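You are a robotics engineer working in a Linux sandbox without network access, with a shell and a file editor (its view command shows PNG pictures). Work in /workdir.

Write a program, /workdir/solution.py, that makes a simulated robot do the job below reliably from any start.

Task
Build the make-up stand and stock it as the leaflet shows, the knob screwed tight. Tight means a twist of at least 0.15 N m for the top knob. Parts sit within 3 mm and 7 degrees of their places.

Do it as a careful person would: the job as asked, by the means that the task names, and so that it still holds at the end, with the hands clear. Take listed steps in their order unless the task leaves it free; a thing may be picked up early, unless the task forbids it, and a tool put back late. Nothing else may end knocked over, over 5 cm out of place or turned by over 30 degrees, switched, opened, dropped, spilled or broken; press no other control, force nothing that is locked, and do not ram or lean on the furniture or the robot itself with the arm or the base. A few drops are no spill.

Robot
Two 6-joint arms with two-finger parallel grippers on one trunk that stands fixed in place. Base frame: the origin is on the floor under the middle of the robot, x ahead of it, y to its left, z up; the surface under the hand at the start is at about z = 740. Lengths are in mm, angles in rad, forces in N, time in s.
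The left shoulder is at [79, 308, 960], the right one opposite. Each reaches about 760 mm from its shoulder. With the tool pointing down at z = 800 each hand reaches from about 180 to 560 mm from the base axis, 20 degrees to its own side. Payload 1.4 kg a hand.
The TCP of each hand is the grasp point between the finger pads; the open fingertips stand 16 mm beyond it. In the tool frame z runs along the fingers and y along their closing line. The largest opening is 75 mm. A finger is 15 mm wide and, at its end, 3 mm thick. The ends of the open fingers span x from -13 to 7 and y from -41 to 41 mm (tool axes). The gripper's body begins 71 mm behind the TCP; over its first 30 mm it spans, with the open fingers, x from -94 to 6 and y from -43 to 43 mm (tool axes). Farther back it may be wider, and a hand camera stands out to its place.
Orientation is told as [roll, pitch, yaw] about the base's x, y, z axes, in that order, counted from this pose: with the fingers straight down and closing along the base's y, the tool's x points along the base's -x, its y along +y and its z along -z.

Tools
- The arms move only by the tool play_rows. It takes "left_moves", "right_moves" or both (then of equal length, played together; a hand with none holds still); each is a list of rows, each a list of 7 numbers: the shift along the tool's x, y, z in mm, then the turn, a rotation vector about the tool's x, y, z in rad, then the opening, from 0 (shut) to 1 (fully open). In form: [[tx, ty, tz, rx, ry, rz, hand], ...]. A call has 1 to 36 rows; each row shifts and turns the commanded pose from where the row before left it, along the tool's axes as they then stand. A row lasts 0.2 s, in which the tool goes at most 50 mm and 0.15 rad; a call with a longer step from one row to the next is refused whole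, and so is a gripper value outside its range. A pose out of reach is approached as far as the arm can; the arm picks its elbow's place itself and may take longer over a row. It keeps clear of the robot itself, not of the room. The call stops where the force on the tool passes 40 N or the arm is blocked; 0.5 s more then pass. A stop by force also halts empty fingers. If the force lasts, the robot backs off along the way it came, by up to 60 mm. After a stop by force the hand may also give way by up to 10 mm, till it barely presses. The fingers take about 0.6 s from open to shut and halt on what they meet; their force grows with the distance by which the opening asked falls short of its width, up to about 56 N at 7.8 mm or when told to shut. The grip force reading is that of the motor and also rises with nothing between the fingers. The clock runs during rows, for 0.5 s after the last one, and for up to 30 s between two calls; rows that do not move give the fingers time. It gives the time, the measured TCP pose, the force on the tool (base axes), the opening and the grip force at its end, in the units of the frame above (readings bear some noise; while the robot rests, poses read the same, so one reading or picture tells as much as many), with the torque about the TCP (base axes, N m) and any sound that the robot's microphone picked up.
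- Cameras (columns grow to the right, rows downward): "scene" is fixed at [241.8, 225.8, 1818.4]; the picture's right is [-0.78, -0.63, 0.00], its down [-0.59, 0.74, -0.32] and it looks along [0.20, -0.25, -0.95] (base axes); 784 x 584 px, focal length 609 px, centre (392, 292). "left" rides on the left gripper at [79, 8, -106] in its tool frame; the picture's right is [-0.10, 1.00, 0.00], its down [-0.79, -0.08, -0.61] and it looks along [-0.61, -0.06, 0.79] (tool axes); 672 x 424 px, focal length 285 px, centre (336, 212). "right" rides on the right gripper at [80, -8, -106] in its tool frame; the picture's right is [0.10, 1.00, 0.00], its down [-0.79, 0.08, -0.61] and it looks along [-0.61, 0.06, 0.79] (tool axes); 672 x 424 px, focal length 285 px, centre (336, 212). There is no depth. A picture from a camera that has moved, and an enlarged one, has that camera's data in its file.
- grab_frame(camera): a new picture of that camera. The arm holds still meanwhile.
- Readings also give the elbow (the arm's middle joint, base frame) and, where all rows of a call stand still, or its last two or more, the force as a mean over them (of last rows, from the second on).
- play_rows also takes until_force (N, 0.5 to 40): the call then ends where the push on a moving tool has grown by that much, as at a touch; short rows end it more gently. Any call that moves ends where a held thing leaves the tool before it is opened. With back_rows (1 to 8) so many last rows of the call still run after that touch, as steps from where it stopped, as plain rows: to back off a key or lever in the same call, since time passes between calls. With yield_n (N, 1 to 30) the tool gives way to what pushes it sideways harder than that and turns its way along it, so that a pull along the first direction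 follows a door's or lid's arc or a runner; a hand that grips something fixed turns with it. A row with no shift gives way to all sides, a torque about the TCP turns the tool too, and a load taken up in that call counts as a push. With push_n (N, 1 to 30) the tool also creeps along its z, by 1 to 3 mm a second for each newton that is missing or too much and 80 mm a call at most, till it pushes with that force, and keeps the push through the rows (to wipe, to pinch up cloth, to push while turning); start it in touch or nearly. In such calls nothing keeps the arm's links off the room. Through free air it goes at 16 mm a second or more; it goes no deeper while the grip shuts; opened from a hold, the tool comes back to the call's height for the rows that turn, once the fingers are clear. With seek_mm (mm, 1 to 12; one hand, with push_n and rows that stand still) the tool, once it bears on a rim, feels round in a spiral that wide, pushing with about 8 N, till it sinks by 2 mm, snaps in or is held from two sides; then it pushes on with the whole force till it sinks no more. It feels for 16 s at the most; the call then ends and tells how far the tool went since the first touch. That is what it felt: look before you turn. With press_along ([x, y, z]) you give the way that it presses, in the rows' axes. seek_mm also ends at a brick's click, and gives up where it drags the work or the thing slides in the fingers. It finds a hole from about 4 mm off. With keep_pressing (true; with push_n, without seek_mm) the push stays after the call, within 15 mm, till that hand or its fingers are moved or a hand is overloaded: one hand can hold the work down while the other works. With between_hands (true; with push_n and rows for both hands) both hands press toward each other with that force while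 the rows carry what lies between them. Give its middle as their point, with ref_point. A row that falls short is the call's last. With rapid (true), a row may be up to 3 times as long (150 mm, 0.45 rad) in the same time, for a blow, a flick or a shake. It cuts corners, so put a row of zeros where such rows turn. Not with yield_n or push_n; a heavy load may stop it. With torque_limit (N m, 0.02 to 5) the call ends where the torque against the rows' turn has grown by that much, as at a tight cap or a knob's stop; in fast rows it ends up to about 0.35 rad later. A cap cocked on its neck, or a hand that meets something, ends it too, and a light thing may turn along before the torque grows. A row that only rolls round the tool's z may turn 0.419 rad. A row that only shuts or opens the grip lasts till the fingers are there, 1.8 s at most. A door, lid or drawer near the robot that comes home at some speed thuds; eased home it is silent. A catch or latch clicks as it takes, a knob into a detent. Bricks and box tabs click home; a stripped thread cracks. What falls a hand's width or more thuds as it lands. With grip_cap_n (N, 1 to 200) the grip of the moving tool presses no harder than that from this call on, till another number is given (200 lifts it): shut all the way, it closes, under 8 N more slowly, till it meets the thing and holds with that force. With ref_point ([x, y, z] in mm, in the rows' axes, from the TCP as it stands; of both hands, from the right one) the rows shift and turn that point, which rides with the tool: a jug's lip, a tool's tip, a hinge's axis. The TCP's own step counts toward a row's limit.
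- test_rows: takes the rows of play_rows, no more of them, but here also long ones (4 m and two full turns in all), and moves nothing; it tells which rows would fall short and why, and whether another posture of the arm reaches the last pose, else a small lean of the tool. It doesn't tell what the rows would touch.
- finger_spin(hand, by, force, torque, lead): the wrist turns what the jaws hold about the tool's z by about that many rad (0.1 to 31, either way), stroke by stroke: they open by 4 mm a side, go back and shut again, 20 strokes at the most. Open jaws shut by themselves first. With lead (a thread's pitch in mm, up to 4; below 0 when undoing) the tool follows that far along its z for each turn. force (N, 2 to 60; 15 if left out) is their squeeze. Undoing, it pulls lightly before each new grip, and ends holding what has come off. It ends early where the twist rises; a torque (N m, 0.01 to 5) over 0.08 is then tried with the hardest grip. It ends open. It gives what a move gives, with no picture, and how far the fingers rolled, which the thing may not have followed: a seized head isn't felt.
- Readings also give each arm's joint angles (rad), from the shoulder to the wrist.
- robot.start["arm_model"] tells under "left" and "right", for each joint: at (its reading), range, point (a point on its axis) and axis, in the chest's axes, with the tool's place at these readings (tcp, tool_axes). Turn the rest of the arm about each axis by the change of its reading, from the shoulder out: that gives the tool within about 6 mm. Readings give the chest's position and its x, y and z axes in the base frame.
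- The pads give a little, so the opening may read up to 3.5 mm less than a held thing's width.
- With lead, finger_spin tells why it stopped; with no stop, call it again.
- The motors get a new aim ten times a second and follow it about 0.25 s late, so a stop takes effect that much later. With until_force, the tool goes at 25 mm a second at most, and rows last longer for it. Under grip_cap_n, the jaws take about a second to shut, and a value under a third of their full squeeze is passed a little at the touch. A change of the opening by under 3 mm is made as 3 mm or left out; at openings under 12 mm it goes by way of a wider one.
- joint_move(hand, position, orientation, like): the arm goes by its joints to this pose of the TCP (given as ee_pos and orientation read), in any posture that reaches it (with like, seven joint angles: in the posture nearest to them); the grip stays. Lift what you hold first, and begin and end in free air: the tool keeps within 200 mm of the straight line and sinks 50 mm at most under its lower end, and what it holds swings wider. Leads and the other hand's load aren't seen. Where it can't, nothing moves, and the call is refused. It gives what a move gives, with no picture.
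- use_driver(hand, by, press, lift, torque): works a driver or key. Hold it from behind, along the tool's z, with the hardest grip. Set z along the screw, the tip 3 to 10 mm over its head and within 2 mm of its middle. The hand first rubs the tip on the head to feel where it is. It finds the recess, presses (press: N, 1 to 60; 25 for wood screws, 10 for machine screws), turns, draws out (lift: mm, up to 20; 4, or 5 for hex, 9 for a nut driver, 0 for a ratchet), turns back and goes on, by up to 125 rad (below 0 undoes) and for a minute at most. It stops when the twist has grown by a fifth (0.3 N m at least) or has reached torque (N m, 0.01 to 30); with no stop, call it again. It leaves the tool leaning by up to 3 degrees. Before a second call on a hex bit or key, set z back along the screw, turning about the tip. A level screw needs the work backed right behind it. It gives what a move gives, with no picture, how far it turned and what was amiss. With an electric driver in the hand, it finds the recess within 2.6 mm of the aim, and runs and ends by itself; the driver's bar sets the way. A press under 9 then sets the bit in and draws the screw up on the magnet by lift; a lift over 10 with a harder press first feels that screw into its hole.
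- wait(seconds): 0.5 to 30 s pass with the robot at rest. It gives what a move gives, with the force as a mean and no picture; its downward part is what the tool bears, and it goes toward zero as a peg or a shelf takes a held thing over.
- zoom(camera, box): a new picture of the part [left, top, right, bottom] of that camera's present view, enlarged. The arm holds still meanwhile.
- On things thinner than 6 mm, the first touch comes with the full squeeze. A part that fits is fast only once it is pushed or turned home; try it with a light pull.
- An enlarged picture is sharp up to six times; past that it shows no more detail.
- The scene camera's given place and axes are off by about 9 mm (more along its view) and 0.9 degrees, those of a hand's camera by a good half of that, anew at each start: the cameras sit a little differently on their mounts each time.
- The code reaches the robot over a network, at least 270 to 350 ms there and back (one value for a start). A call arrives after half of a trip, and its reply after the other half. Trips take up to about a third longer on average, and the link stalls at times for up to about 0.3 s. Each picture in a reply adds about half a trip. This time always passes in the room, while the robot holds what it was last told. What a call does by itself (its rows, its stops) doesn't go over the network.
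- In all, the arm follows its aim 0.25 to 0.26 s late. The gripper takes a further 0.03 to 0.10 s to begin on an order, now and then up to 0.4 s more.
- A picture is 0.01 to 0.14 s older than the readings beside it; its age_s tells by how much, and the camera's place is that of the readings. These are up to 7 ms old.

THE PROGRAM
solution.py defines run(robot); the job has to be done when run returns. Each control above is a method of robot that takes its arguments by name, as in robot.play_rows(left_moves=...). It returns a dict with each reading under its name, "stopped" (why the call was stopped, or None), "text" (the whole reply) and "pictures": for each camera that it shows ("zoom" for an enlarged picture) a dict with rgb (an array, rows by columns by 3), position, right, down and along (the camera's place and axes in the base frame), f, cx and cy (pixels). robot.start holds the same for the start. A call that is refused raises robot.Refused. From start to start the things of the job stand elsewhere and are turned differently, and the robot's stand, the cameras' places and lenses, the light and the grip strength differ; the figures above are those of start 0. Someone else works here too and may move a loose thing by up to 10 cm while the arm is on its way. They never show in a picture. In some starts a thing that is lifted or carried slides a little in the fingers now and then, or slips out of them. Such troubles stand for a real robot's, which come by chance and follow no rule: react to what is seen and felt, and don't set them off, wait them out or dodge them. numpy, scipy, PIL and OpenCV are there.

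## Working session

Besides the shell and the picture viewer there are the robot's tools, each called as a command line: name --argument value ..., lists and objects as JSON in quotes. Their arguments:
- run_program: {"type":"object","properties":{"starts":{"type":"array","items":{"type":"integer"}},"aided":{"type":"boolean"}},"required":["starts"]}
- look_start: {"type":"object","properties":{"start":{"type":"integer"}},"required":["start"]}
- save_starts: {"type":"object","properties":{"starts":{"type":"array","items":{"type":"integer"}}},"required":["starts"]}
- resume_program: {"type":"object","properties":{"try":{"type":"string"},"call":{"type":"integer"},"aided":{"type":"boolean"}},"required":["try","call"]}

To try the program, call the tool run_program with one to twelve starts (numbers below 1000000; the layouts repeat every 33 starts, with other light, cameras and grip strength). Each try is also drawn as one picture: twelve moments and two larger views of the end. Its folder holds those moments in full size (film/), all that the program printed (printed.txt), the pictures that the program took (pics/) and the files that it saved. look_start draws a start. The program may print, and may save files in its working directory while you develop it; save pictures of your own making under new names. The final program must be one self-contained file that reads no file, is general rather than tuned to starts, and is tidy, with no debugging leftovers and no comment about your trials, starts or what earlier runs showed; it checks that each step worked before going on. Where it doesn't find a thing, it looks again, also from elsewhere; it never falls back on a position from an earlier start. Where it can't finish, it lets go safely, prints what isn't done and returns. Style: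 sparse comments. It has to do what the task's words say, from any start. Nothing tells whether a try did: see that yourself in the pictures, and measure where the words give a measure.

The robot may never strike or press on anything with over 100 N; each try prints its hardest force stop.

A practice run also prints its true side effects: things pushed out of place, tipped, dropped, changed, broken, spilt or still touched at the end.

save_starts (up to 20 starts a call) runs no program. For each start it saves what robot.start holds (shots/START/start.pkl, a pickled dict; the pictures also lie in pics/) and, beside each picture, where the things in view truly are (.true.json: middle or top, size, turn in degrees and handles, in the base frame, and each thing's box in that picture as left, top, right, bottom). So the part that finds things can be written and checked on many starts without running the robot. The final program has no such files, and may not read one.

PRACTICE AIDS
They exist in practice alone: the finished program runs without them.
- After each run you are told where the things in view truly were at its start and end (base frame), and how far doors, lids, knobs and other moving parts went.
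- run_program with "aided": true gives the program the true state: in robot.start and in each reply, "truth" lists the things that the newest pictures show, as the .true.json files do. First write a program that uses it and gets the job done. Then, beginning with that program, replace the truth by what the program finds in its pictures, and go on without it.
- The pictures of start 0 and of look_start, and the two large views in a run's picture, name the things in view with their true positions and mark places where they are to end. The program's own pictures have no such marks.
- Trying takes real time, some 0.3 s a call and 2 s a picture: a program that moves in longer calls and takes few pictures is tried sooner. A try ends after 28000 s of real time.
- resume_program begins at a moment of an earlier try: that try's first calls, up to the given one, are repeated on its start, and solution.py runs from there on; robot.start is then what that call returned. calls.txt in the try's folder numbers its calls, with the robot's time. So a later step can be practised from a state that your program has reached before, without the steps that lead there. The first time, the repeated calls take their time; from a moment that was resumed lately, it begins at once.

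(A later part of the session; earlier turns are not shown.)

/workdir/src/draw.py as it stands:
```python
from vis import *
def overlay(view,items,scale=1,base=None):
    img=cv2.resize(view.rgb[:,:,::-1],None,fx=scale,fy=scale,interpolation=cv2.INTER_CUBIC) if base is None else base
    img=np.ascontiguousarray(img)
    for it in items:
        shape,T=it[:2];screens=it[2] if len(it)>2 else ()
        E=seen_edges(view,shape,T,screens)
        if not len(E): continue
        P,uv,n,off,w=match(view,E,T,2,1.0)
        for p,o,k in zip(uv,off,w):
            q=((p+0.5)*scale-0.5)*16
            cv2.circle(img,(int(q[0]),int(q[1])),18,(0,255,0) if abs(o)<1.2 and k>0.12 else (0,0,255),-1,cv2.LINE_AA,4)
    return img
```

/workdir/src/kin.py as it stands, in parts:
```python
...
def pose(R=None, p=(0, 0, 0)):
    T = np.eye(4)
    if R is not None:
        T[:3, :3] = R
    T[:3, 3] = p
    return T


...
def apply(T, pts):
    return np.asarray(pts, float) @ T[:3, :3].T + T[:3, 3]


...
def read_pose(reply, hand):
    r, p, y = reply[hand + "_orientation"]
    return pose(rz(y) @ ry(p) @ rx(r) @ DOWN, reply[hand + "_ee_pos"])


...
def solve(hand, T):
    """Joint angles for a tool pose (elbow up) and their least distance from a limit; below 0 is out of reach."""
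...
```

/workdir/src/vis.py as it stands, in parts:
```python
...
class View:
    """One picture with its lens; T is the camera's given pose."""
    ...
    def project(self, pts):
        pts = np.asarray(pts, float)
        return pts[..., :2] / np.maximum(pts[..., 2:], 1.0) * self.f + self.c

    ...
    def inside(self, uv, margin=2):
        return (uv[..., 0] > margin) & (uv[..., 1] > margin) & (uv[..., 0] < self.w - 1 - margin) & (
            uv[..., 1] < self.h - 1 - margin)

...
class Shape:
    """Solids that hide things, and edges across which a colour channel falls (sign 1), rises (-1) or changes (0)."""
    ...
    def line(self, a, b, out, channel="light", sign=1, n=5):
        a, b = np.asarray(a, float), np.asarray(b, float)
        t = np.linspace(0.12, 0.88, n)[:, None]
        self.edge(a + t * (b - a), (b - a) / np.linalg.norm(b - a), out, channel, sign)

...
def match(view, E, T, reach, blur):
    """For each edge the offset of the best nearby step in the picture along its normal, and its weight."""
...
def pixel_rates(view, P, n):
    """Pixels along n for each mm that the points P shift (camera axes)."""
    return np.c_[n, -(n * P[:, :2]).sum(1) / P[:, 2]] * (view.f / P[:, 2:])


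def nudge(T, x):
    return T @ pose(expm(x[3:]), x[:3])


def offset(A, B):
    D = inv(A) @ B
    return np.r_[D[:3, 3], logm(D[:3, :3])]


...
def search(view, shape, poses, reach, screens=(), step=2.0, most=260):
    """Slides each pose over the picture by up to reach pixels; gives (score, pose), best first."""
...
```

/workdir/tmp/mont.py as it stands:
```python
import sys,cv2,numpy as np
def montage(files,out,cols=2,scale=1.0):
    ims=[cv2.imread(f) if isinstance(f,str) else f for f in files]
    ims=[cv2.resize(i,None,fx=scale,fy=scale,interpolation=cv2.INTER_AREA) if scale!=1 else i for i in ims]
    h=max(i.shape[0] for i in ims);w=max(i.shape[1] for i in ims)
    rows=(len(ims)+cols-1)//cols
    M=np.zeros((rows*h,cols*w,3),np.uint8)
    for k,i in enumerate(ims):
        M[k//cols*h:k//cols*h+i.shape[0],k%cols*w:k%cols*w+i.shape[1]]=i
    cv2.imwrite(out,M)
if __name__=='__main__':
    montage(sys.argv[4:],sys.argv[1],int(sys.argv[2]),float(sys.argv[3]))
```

View /workdir/tmp/a.png

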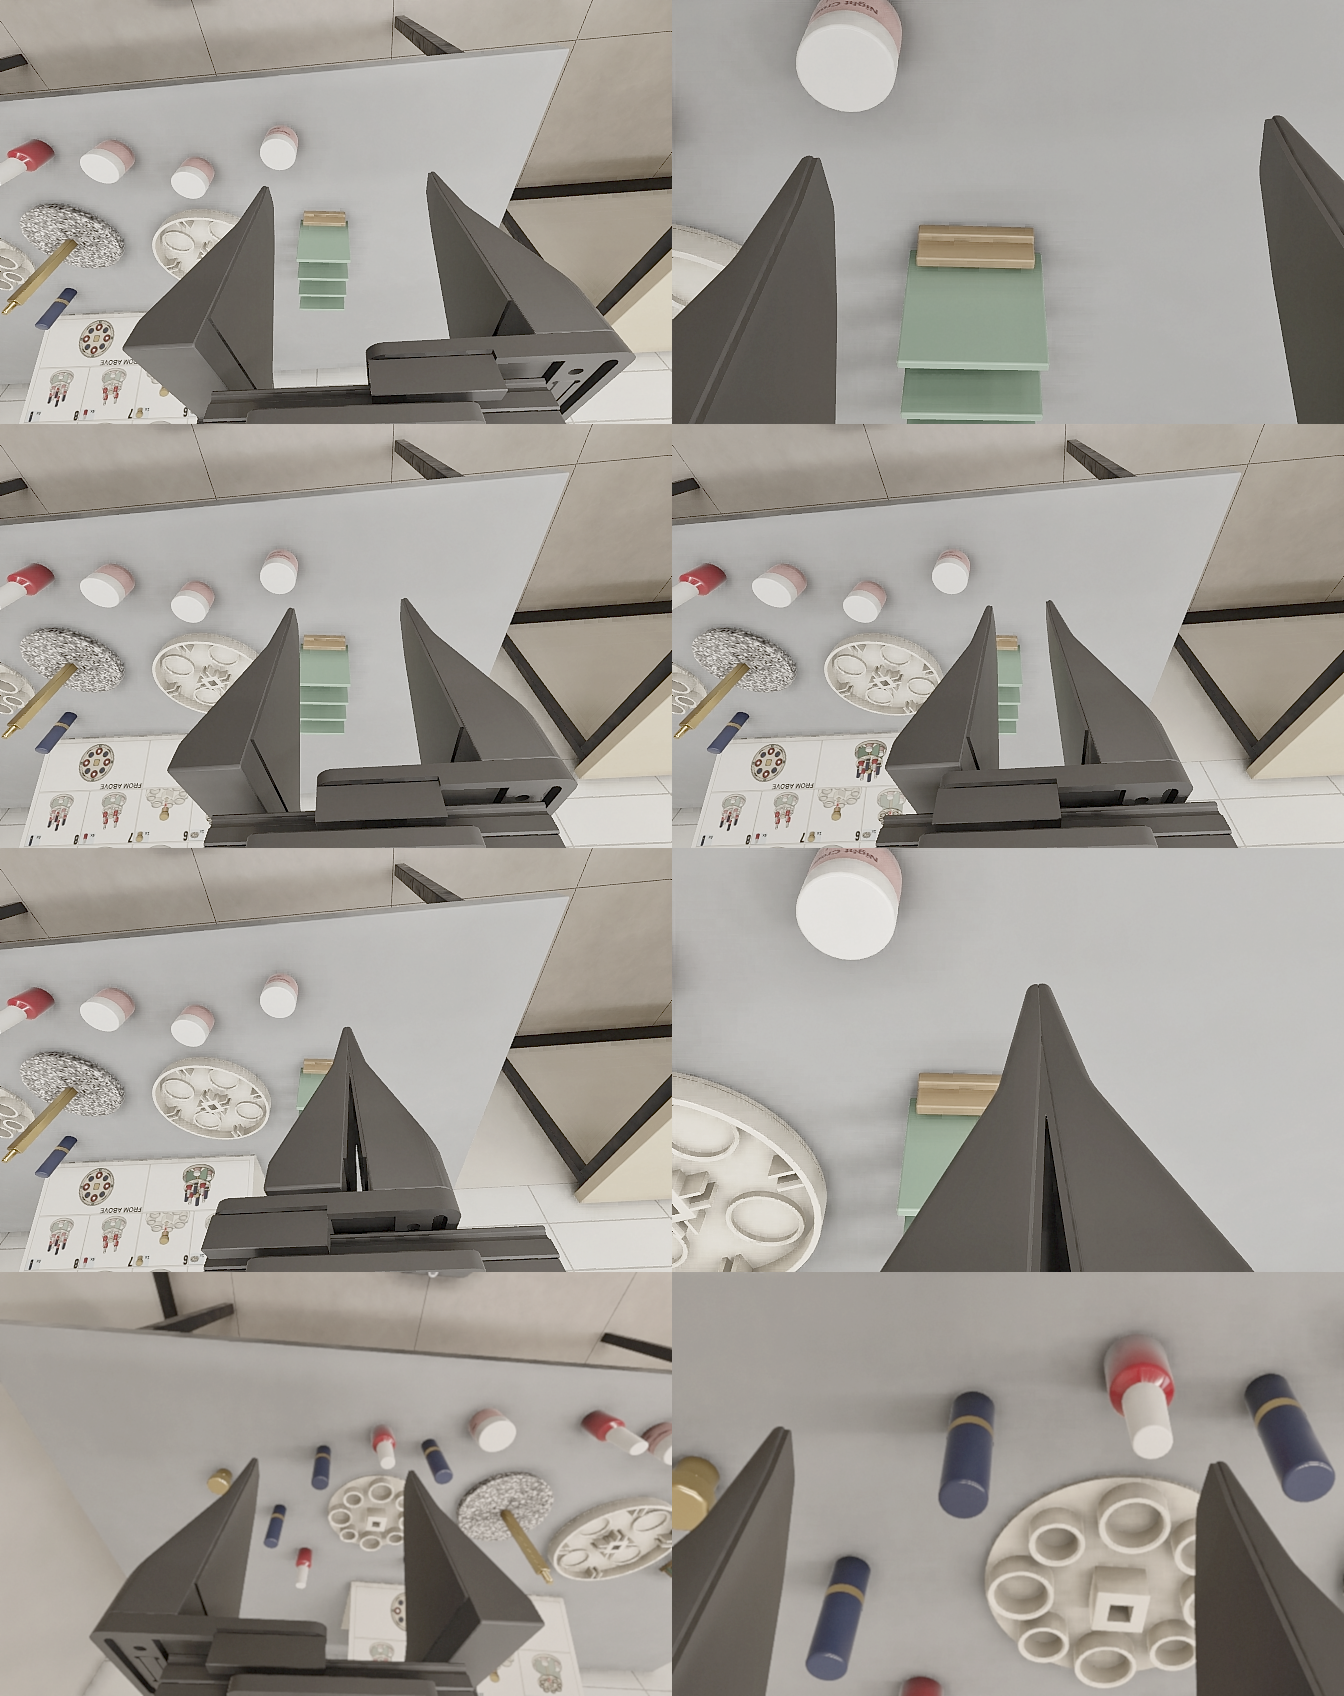

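```bash
cd /workdir/tmp; cat > c10.py <<'E'
from shapecal import *
Z=[12,6,0,-8,-16,-24,-32,-42,-52,-60]
ZB=[12,7,0,-10,-20,-32,-42]
p={f't{i}':v for i,v in enumerate([2.1,2.4,3.5,4.8,6.2,9.4,12.7,16.7,20.8,23])}
p.update({f'b{i}':v for i,v in enumerate([-5,-11,-17,-25.5,-33,-43,-51])});p.update(xf=7,xs=0,tip=13.5,xt=6,yb=0)
def fingers(p,gap):
    s=Shape()
    for sd in(-1,1):
        o=[(p['xf']+p['xs']*z/50,sd*(gap/2+p[f't{i}']),z) for i,z in enumerate(Z)]
        for a,b in zip(o,o[1:]): s.line(a,b,(0,sd,0),sign=-1,n=4)
        if gap>20:
            o=[(p[f'b{i}'],sd*(gap/2+p['yb']*max(0,-z)/40),z) for i,z in enumerate(ZB)]
            for a,b in zip(o,o[1:]): s.line(a,b,(-1,0,0.0),sign=-1,n=4)
        s.line((p['xt'],sd*(gap/2+.3),p['tip']),(p['xt'],sd*(gap/2+1.3),p['tip']),(0,0,1),sign=-1,n=6)
    return s
G=[]
for s in range(1,20):
    d=pickle.load(open(f'../shots/{s}/start.pkl','rb'))
    for h in SIDE:
        v=View(d['pictures'][h]);T0=inv(v.T)@read_pose(d,h);G.append([[(v,74.9)],T0,T0.copy()])
log=pickle.load(open('/workdir/runs/006_start0/log.pkl','rb'))
for h in SIDE:
    V=[]
    for e in log:
        if e['kind']=='go': tag=e['tag'];continue
        if tag=='fing' and e['cam']==h: v=View(e['pic']);V.append((v,e['reply'][h+'_finger_gap']));T0=inv(v.T)@read_pose(e['reply'],h)
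    G.append([V,T0,T0.copy()])
def locate(g):
    v,gap=[a for a in g[0] if a[1]>70 and a[0].f<500][0];s=fingers(p,gap);T0=g[1];c=[]
    for dz in range(-18,19,3):
        for dx in range(-12,13,4):
            for dy in range(-12,13,4): c.append(T0@pose(None,(dx,dy,dz)))
    sc,T=search(v,s,c,4,step=2)[0]
    g[2],q,n,C=fit([v],s,T,T0,[6,6,6,.008,.008,.008],reaches=(6,5,4,3,2,2));return q
print(np.array([locate(g) for g in G]))
free=[k for k in p if k not in('xt',)]
for reach in(4,4,3,3,3,2,2,2):
    N=len(free)+6*len(G)
    H=np.zeros((N,N));b=np.zeros(N);cache={}
    for gi,(V,T0,T) in enumerate(G):
        for v,gap in V:
            if gap not in cache:
                E=fingers(p,gap).edges;cache[gap]=E,np.stack([(fingers({**p,k:p[k]+.01},gap).edges[:,:3]-E[:,:3])*100 for k in free],2)
            E,D=cache[gap];ok=v.inside(v.project(apply(T,E[:,:3])),6);E=E[ok];D=D[ok]
            P,uv,n,off,w=match(v,E,T,reach,1.0);J=pixel_rates(v,P,n)@T[:3,:3]
            A=np.zeros((len(E),N));A[:,:len(free)]=np.einsum('ij,ijk->ik',J,D);A[:,len(free)+6*gi:][:,:6]=np.c_[J,np.cross(E[:,:3],J)]
            k=w/(1+(off/(.3*reach))**2)**2/.5**2;H+=A.T@(A*k[:,None]);b+=A.T@(k*off)
        Wp=1/np.array([5,5,5,.008,.008,.008])**2;i=len(free)+6*gi+np.arange(6);H[i,i]+=Wp;b[i]+=Wp*offset(T,T0)
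    H[np.arange(len(free)),np.arange(len(free))]+=.3
    x=np.linalg.solve(H,b)
    for k,dx in zip(free,x): p[k]+=dx
    for gi,g in enumerate(G): g[2]=nudge(g[2],x[len(free)+6*gi:][:6])
print({k:round(float(v),2) for k,v in p.items()})
print([offset(g[1],g[2]) for g in G[-2:]])
q=np.array([locate(g) for g in G]);print(q)
O=np.array([offset(g[1],g[2])*[1,1,1,57.3,57.3,57.3] for g in G]);print(O.mean(0),O.std(0),O[-2:]);print(O[:,:3].round(1).tolist())
montage([overlay(v,[(fingers(p,gap),g[2])]) for g in G[-2:] for v,gap in g[0] if gap>70][:4]+[overlay(g[0][0][0],[(fingers(p,74.9),g[2])]) for g in [G[i] for i in np.argsort(q)[:2]]],'a.png',2)
E
time python c10.py
```

```text
[0.89 0.71 0.71 0.89 0.82 0.82 0.82 0.86 0.67 0.76 0.88 0.83 0.85 0.81 0.75 0.73 0.85 0.7  0.83 0.89 0.82 0.89 0.77 0.84 0.86 0.73 0.72 0.84 0.73 0.8  0.8  0.73 0.74
 0.75 0.71 0.88 0.86 0.69 0.72 0.73]
{'t0': 1.65, 't1': 2.59, 't2': 3.6, 't3': 4.93, 't4': 6.37, 't5': 9.64, 't6': 12.87, 't7': 16.93, 't8': 20.96, 't9': 23.23, 'b0': -7.77, 'b1': -12.16, 'b2': -18.51, 'b3': -26.56, 'b4': -34.56, 'b5': -44.2, 'b6': -52.22, 'xf': 6.44, 'xs': -0.7, 'tip': 11.65, 'xt': 6.0, 'yb': 1.54}
[array([ 5.92,  6.05, -4.48,  0.  , -0.  , -0.  ]), array([-3.24, -0.46, -2.84,  0.  , -0.01, -0.  ])]
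[0.95 0.96 0.92 0.95 0.94 0.91 0.92 0.94 0.92 0.83 0.95 0.95 0.96 0.87 0.96 0.92 0.91 0.95 0.9  0.95 0.95 0.95 0.95 0.94 0.96 0.97 0.96 0.94 0.93 0.95 0.96 0.95 0.89
 0.93 0.96 0.95 0.95 0.83 0.92 0.95]
[ 0.73  0.19  1.55  0.03 -0.   -0.03] [4.86 2.68 5.71 0.29 0.26 0.19] [[ 5.86  6.04 -4.32  0.01  0.   -0.07]
 [-3.21 -0.33 -3.27  0.07 -0.17 -0.08]]
[[-2.8, -1.0, 2.2], [-5.5, 2.2, 2.1], [0.5, -1.4, 6.1], [14.8, -4.5, -5.7], [1.8, 0.9, 5.6], [-3.6, -0.7, 11.3], [-2.6, 1.6, 5.9], [2.1, -0.5, 10.8], [-2.2, -1.1, 8.0], [-0.1, 7.5, 4.8], [1.5, -0.1, 6.3], [-5.3, 3.6, 0.5], [0.8, -4.8, 3.8], [9.5, -0.5, -1.9], [-5.8, 5.3, 0.5], [7.0, 2.6, -3.6], [3.1, 2.0, 6.8], [-2.0, -3.0, -4.7], [-1.5, 0.3, 1.6], [9.5, -0.9, -8.1], [-5.7, -1.3, 13.0], [2.1, -0.9, 3.2], [-4.6, 4.1, 0.0], [1.3, -0.1, -4.1], [-7.9, 0.7, 12.1], [3.4, -1.6, -7.4], [4.4, -1.7, -6.7], [1.0, -2.4, 9.2], [0.9, 4.0, -3.7], [-4.8, -1.6, 4.9], [4.6, -1.3, -5.1], [4.8, -2.6, -4.0], [-2.0, -0.2, 2.8], [-0.9, -3.0, 6.3], [-1.9, 0.2, -4.5], [3.0, -1.6, -0.9], [9.0, 1.7, -1.1], [0.8, 2.1, 3.4], [5.9, 6.0, -4.3], [-3.2, -0.3, -3.3]]
real	0m19.167s
user	0m18.988s
sys	0m0.845s
```

View /workdir/tmp/a.png

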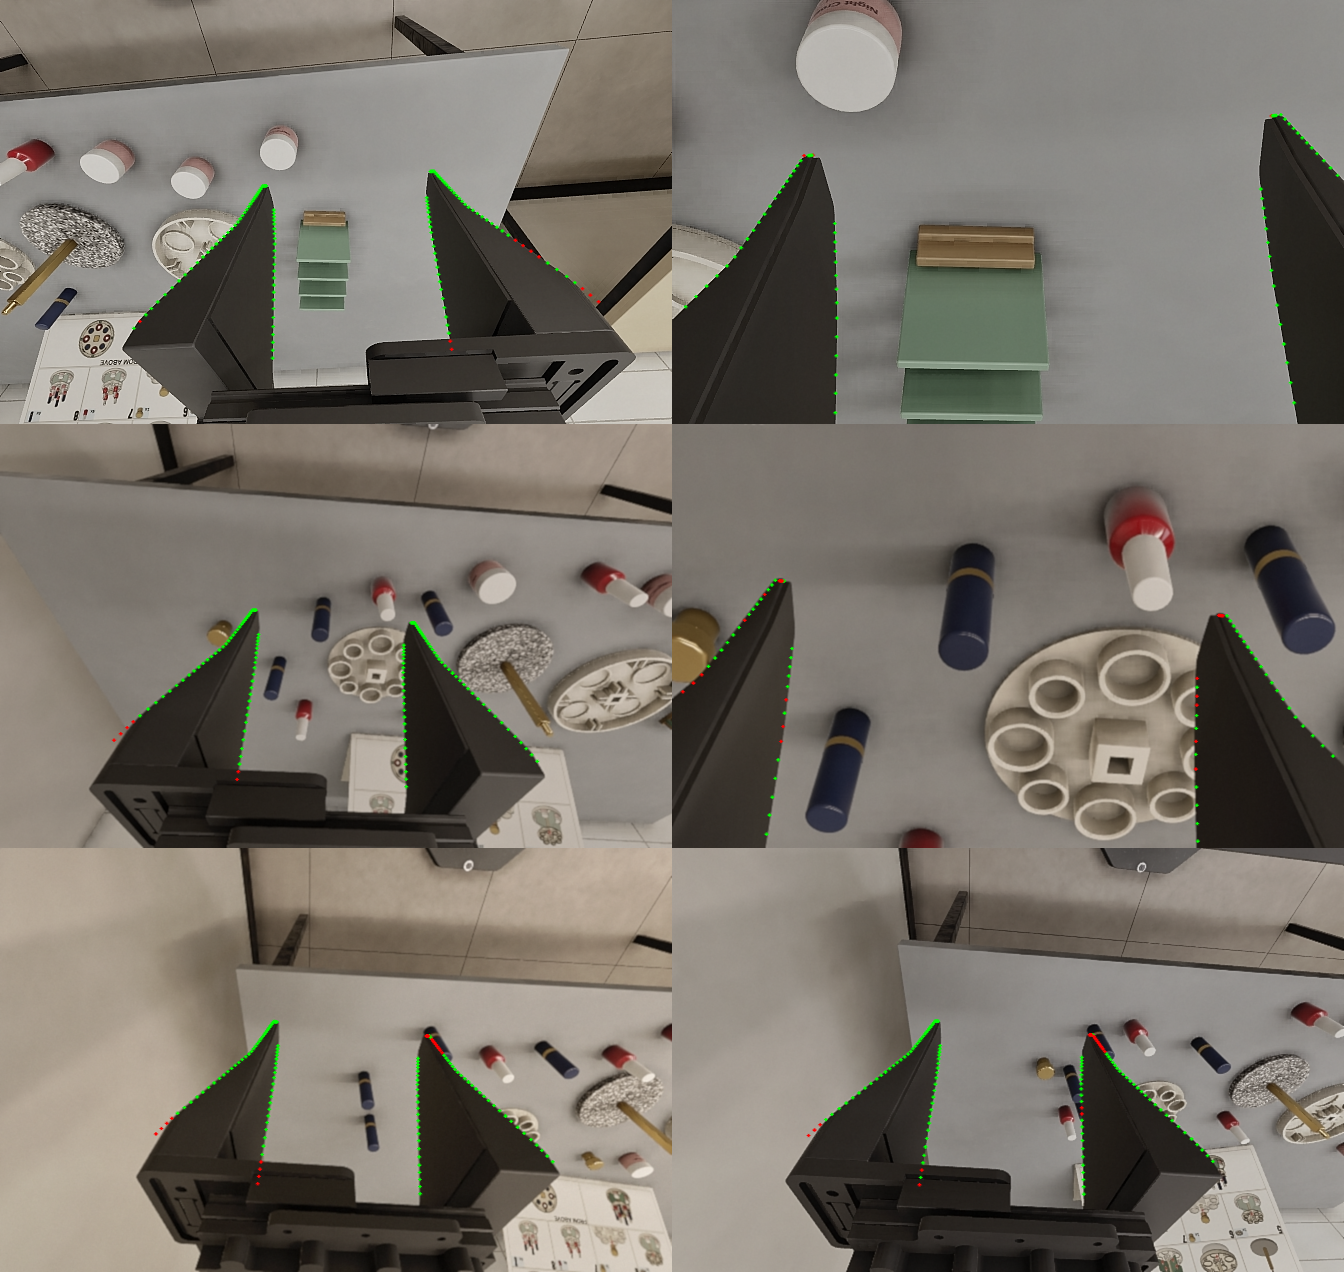

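```bash
cd /workdir/tmp; cat > c11.py <<'E'
import re
s=open('c10.py').read()
s=s.replace("Z=[12,6,0,-8,-16,-24,-32,-42,-52,-60]","Z=[13,7,0,-8,-15,-22,-30,-40,-50]").replace("[2.1,2.4,3.5,4.8,6.2,9.4,12.7,16.7,20.8,23]","[1.7,2.7,3.85,5.2,6.5,9.4,12.7,16.7,20.8]")
s=s.replace("ZB=[12,7,0,-10,-20,-32,-42]","ZB=[13,7,0,-10,-20,-32]").replace("[-5,-11,-17,-25.5,-33,-43,-51]","[-7.4,-12.8,-19,-27,-35,-44.7]").replace("xf=7,xs=0,tip=13.5,xt=6,yb=0","xf=7.2,xs=-.7,tip=16,xt=5,yb=1.5").replace("not in('xt',)","not in('tip','xf')").replace("print(O[:,:3].round(1).tolist())","")
exec(s)
E
python c11.py; P=../runs/005_start0/pics;  python mont.py a.png 4 0.6 $(ls $P/*.png | tail -n +4) ../runs/007_start0/pics/01[02]*.png
```

```text
[1.   0.99 0.95 1.   0.97 0.95 0.97 0.97 0.96 0.89 1.   0.98 1.   0.86 1.   0.95 0.96 0.99 0.95 1.   1.   1.   0.98 1.   1.   1.   1.   1.   0.96 0.99 0.99 1.   0.93
 0.97 0.99 1.   0.96 0.85 0.97 1.  ]
{'t0': 1.59, 't1': 2.55, 't2': 3.75, 't3': 5.08, 't4': 6.36, 't5': 9.21, 't6': 12.47, 't7': 16.54, 't8': 20.56, 'b0': -6.98, 'b1': -12.32, 'b2': -18.45, 'b3': -26.34, 'b4': -34.43, 'b5': -44.05, 'xf': 7.2, 'xs': -0.61, 'tip': 16.0, 'xt': 4.61, 'yb': 1.54}
[array([ 5.21,  6.05, -5.4 ,  0.  , -0.  , -0.  ]), array([-3.97, -0.43, -3.89,  0.  , -0.01, -0.  ])]
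[1.   0.98 0.95 1.   0.96 0.96 0.97 0.97 0.97 0.88 1.   0.98 1.   0.87 1.   0.93 0.97 0.99 0.95 1.   1.   1.   1.   0.99 1.   1.   1.   1.   0.97 0.99 0.98 1.   0.93
 0.97 1.   1.   0.96 0.84 0.97 1.  ]
[ 0.01  0.19  0.66  0.03  0.   -0.02] [4.86 2.69 5.73 0.3  0.26 0.17] [[ 5.14  6.07 -5.21  0.06 -0.   -0.  ]
 [-3.96 -0.32 -4.15  0.08 -0.18 -0.04]]
```

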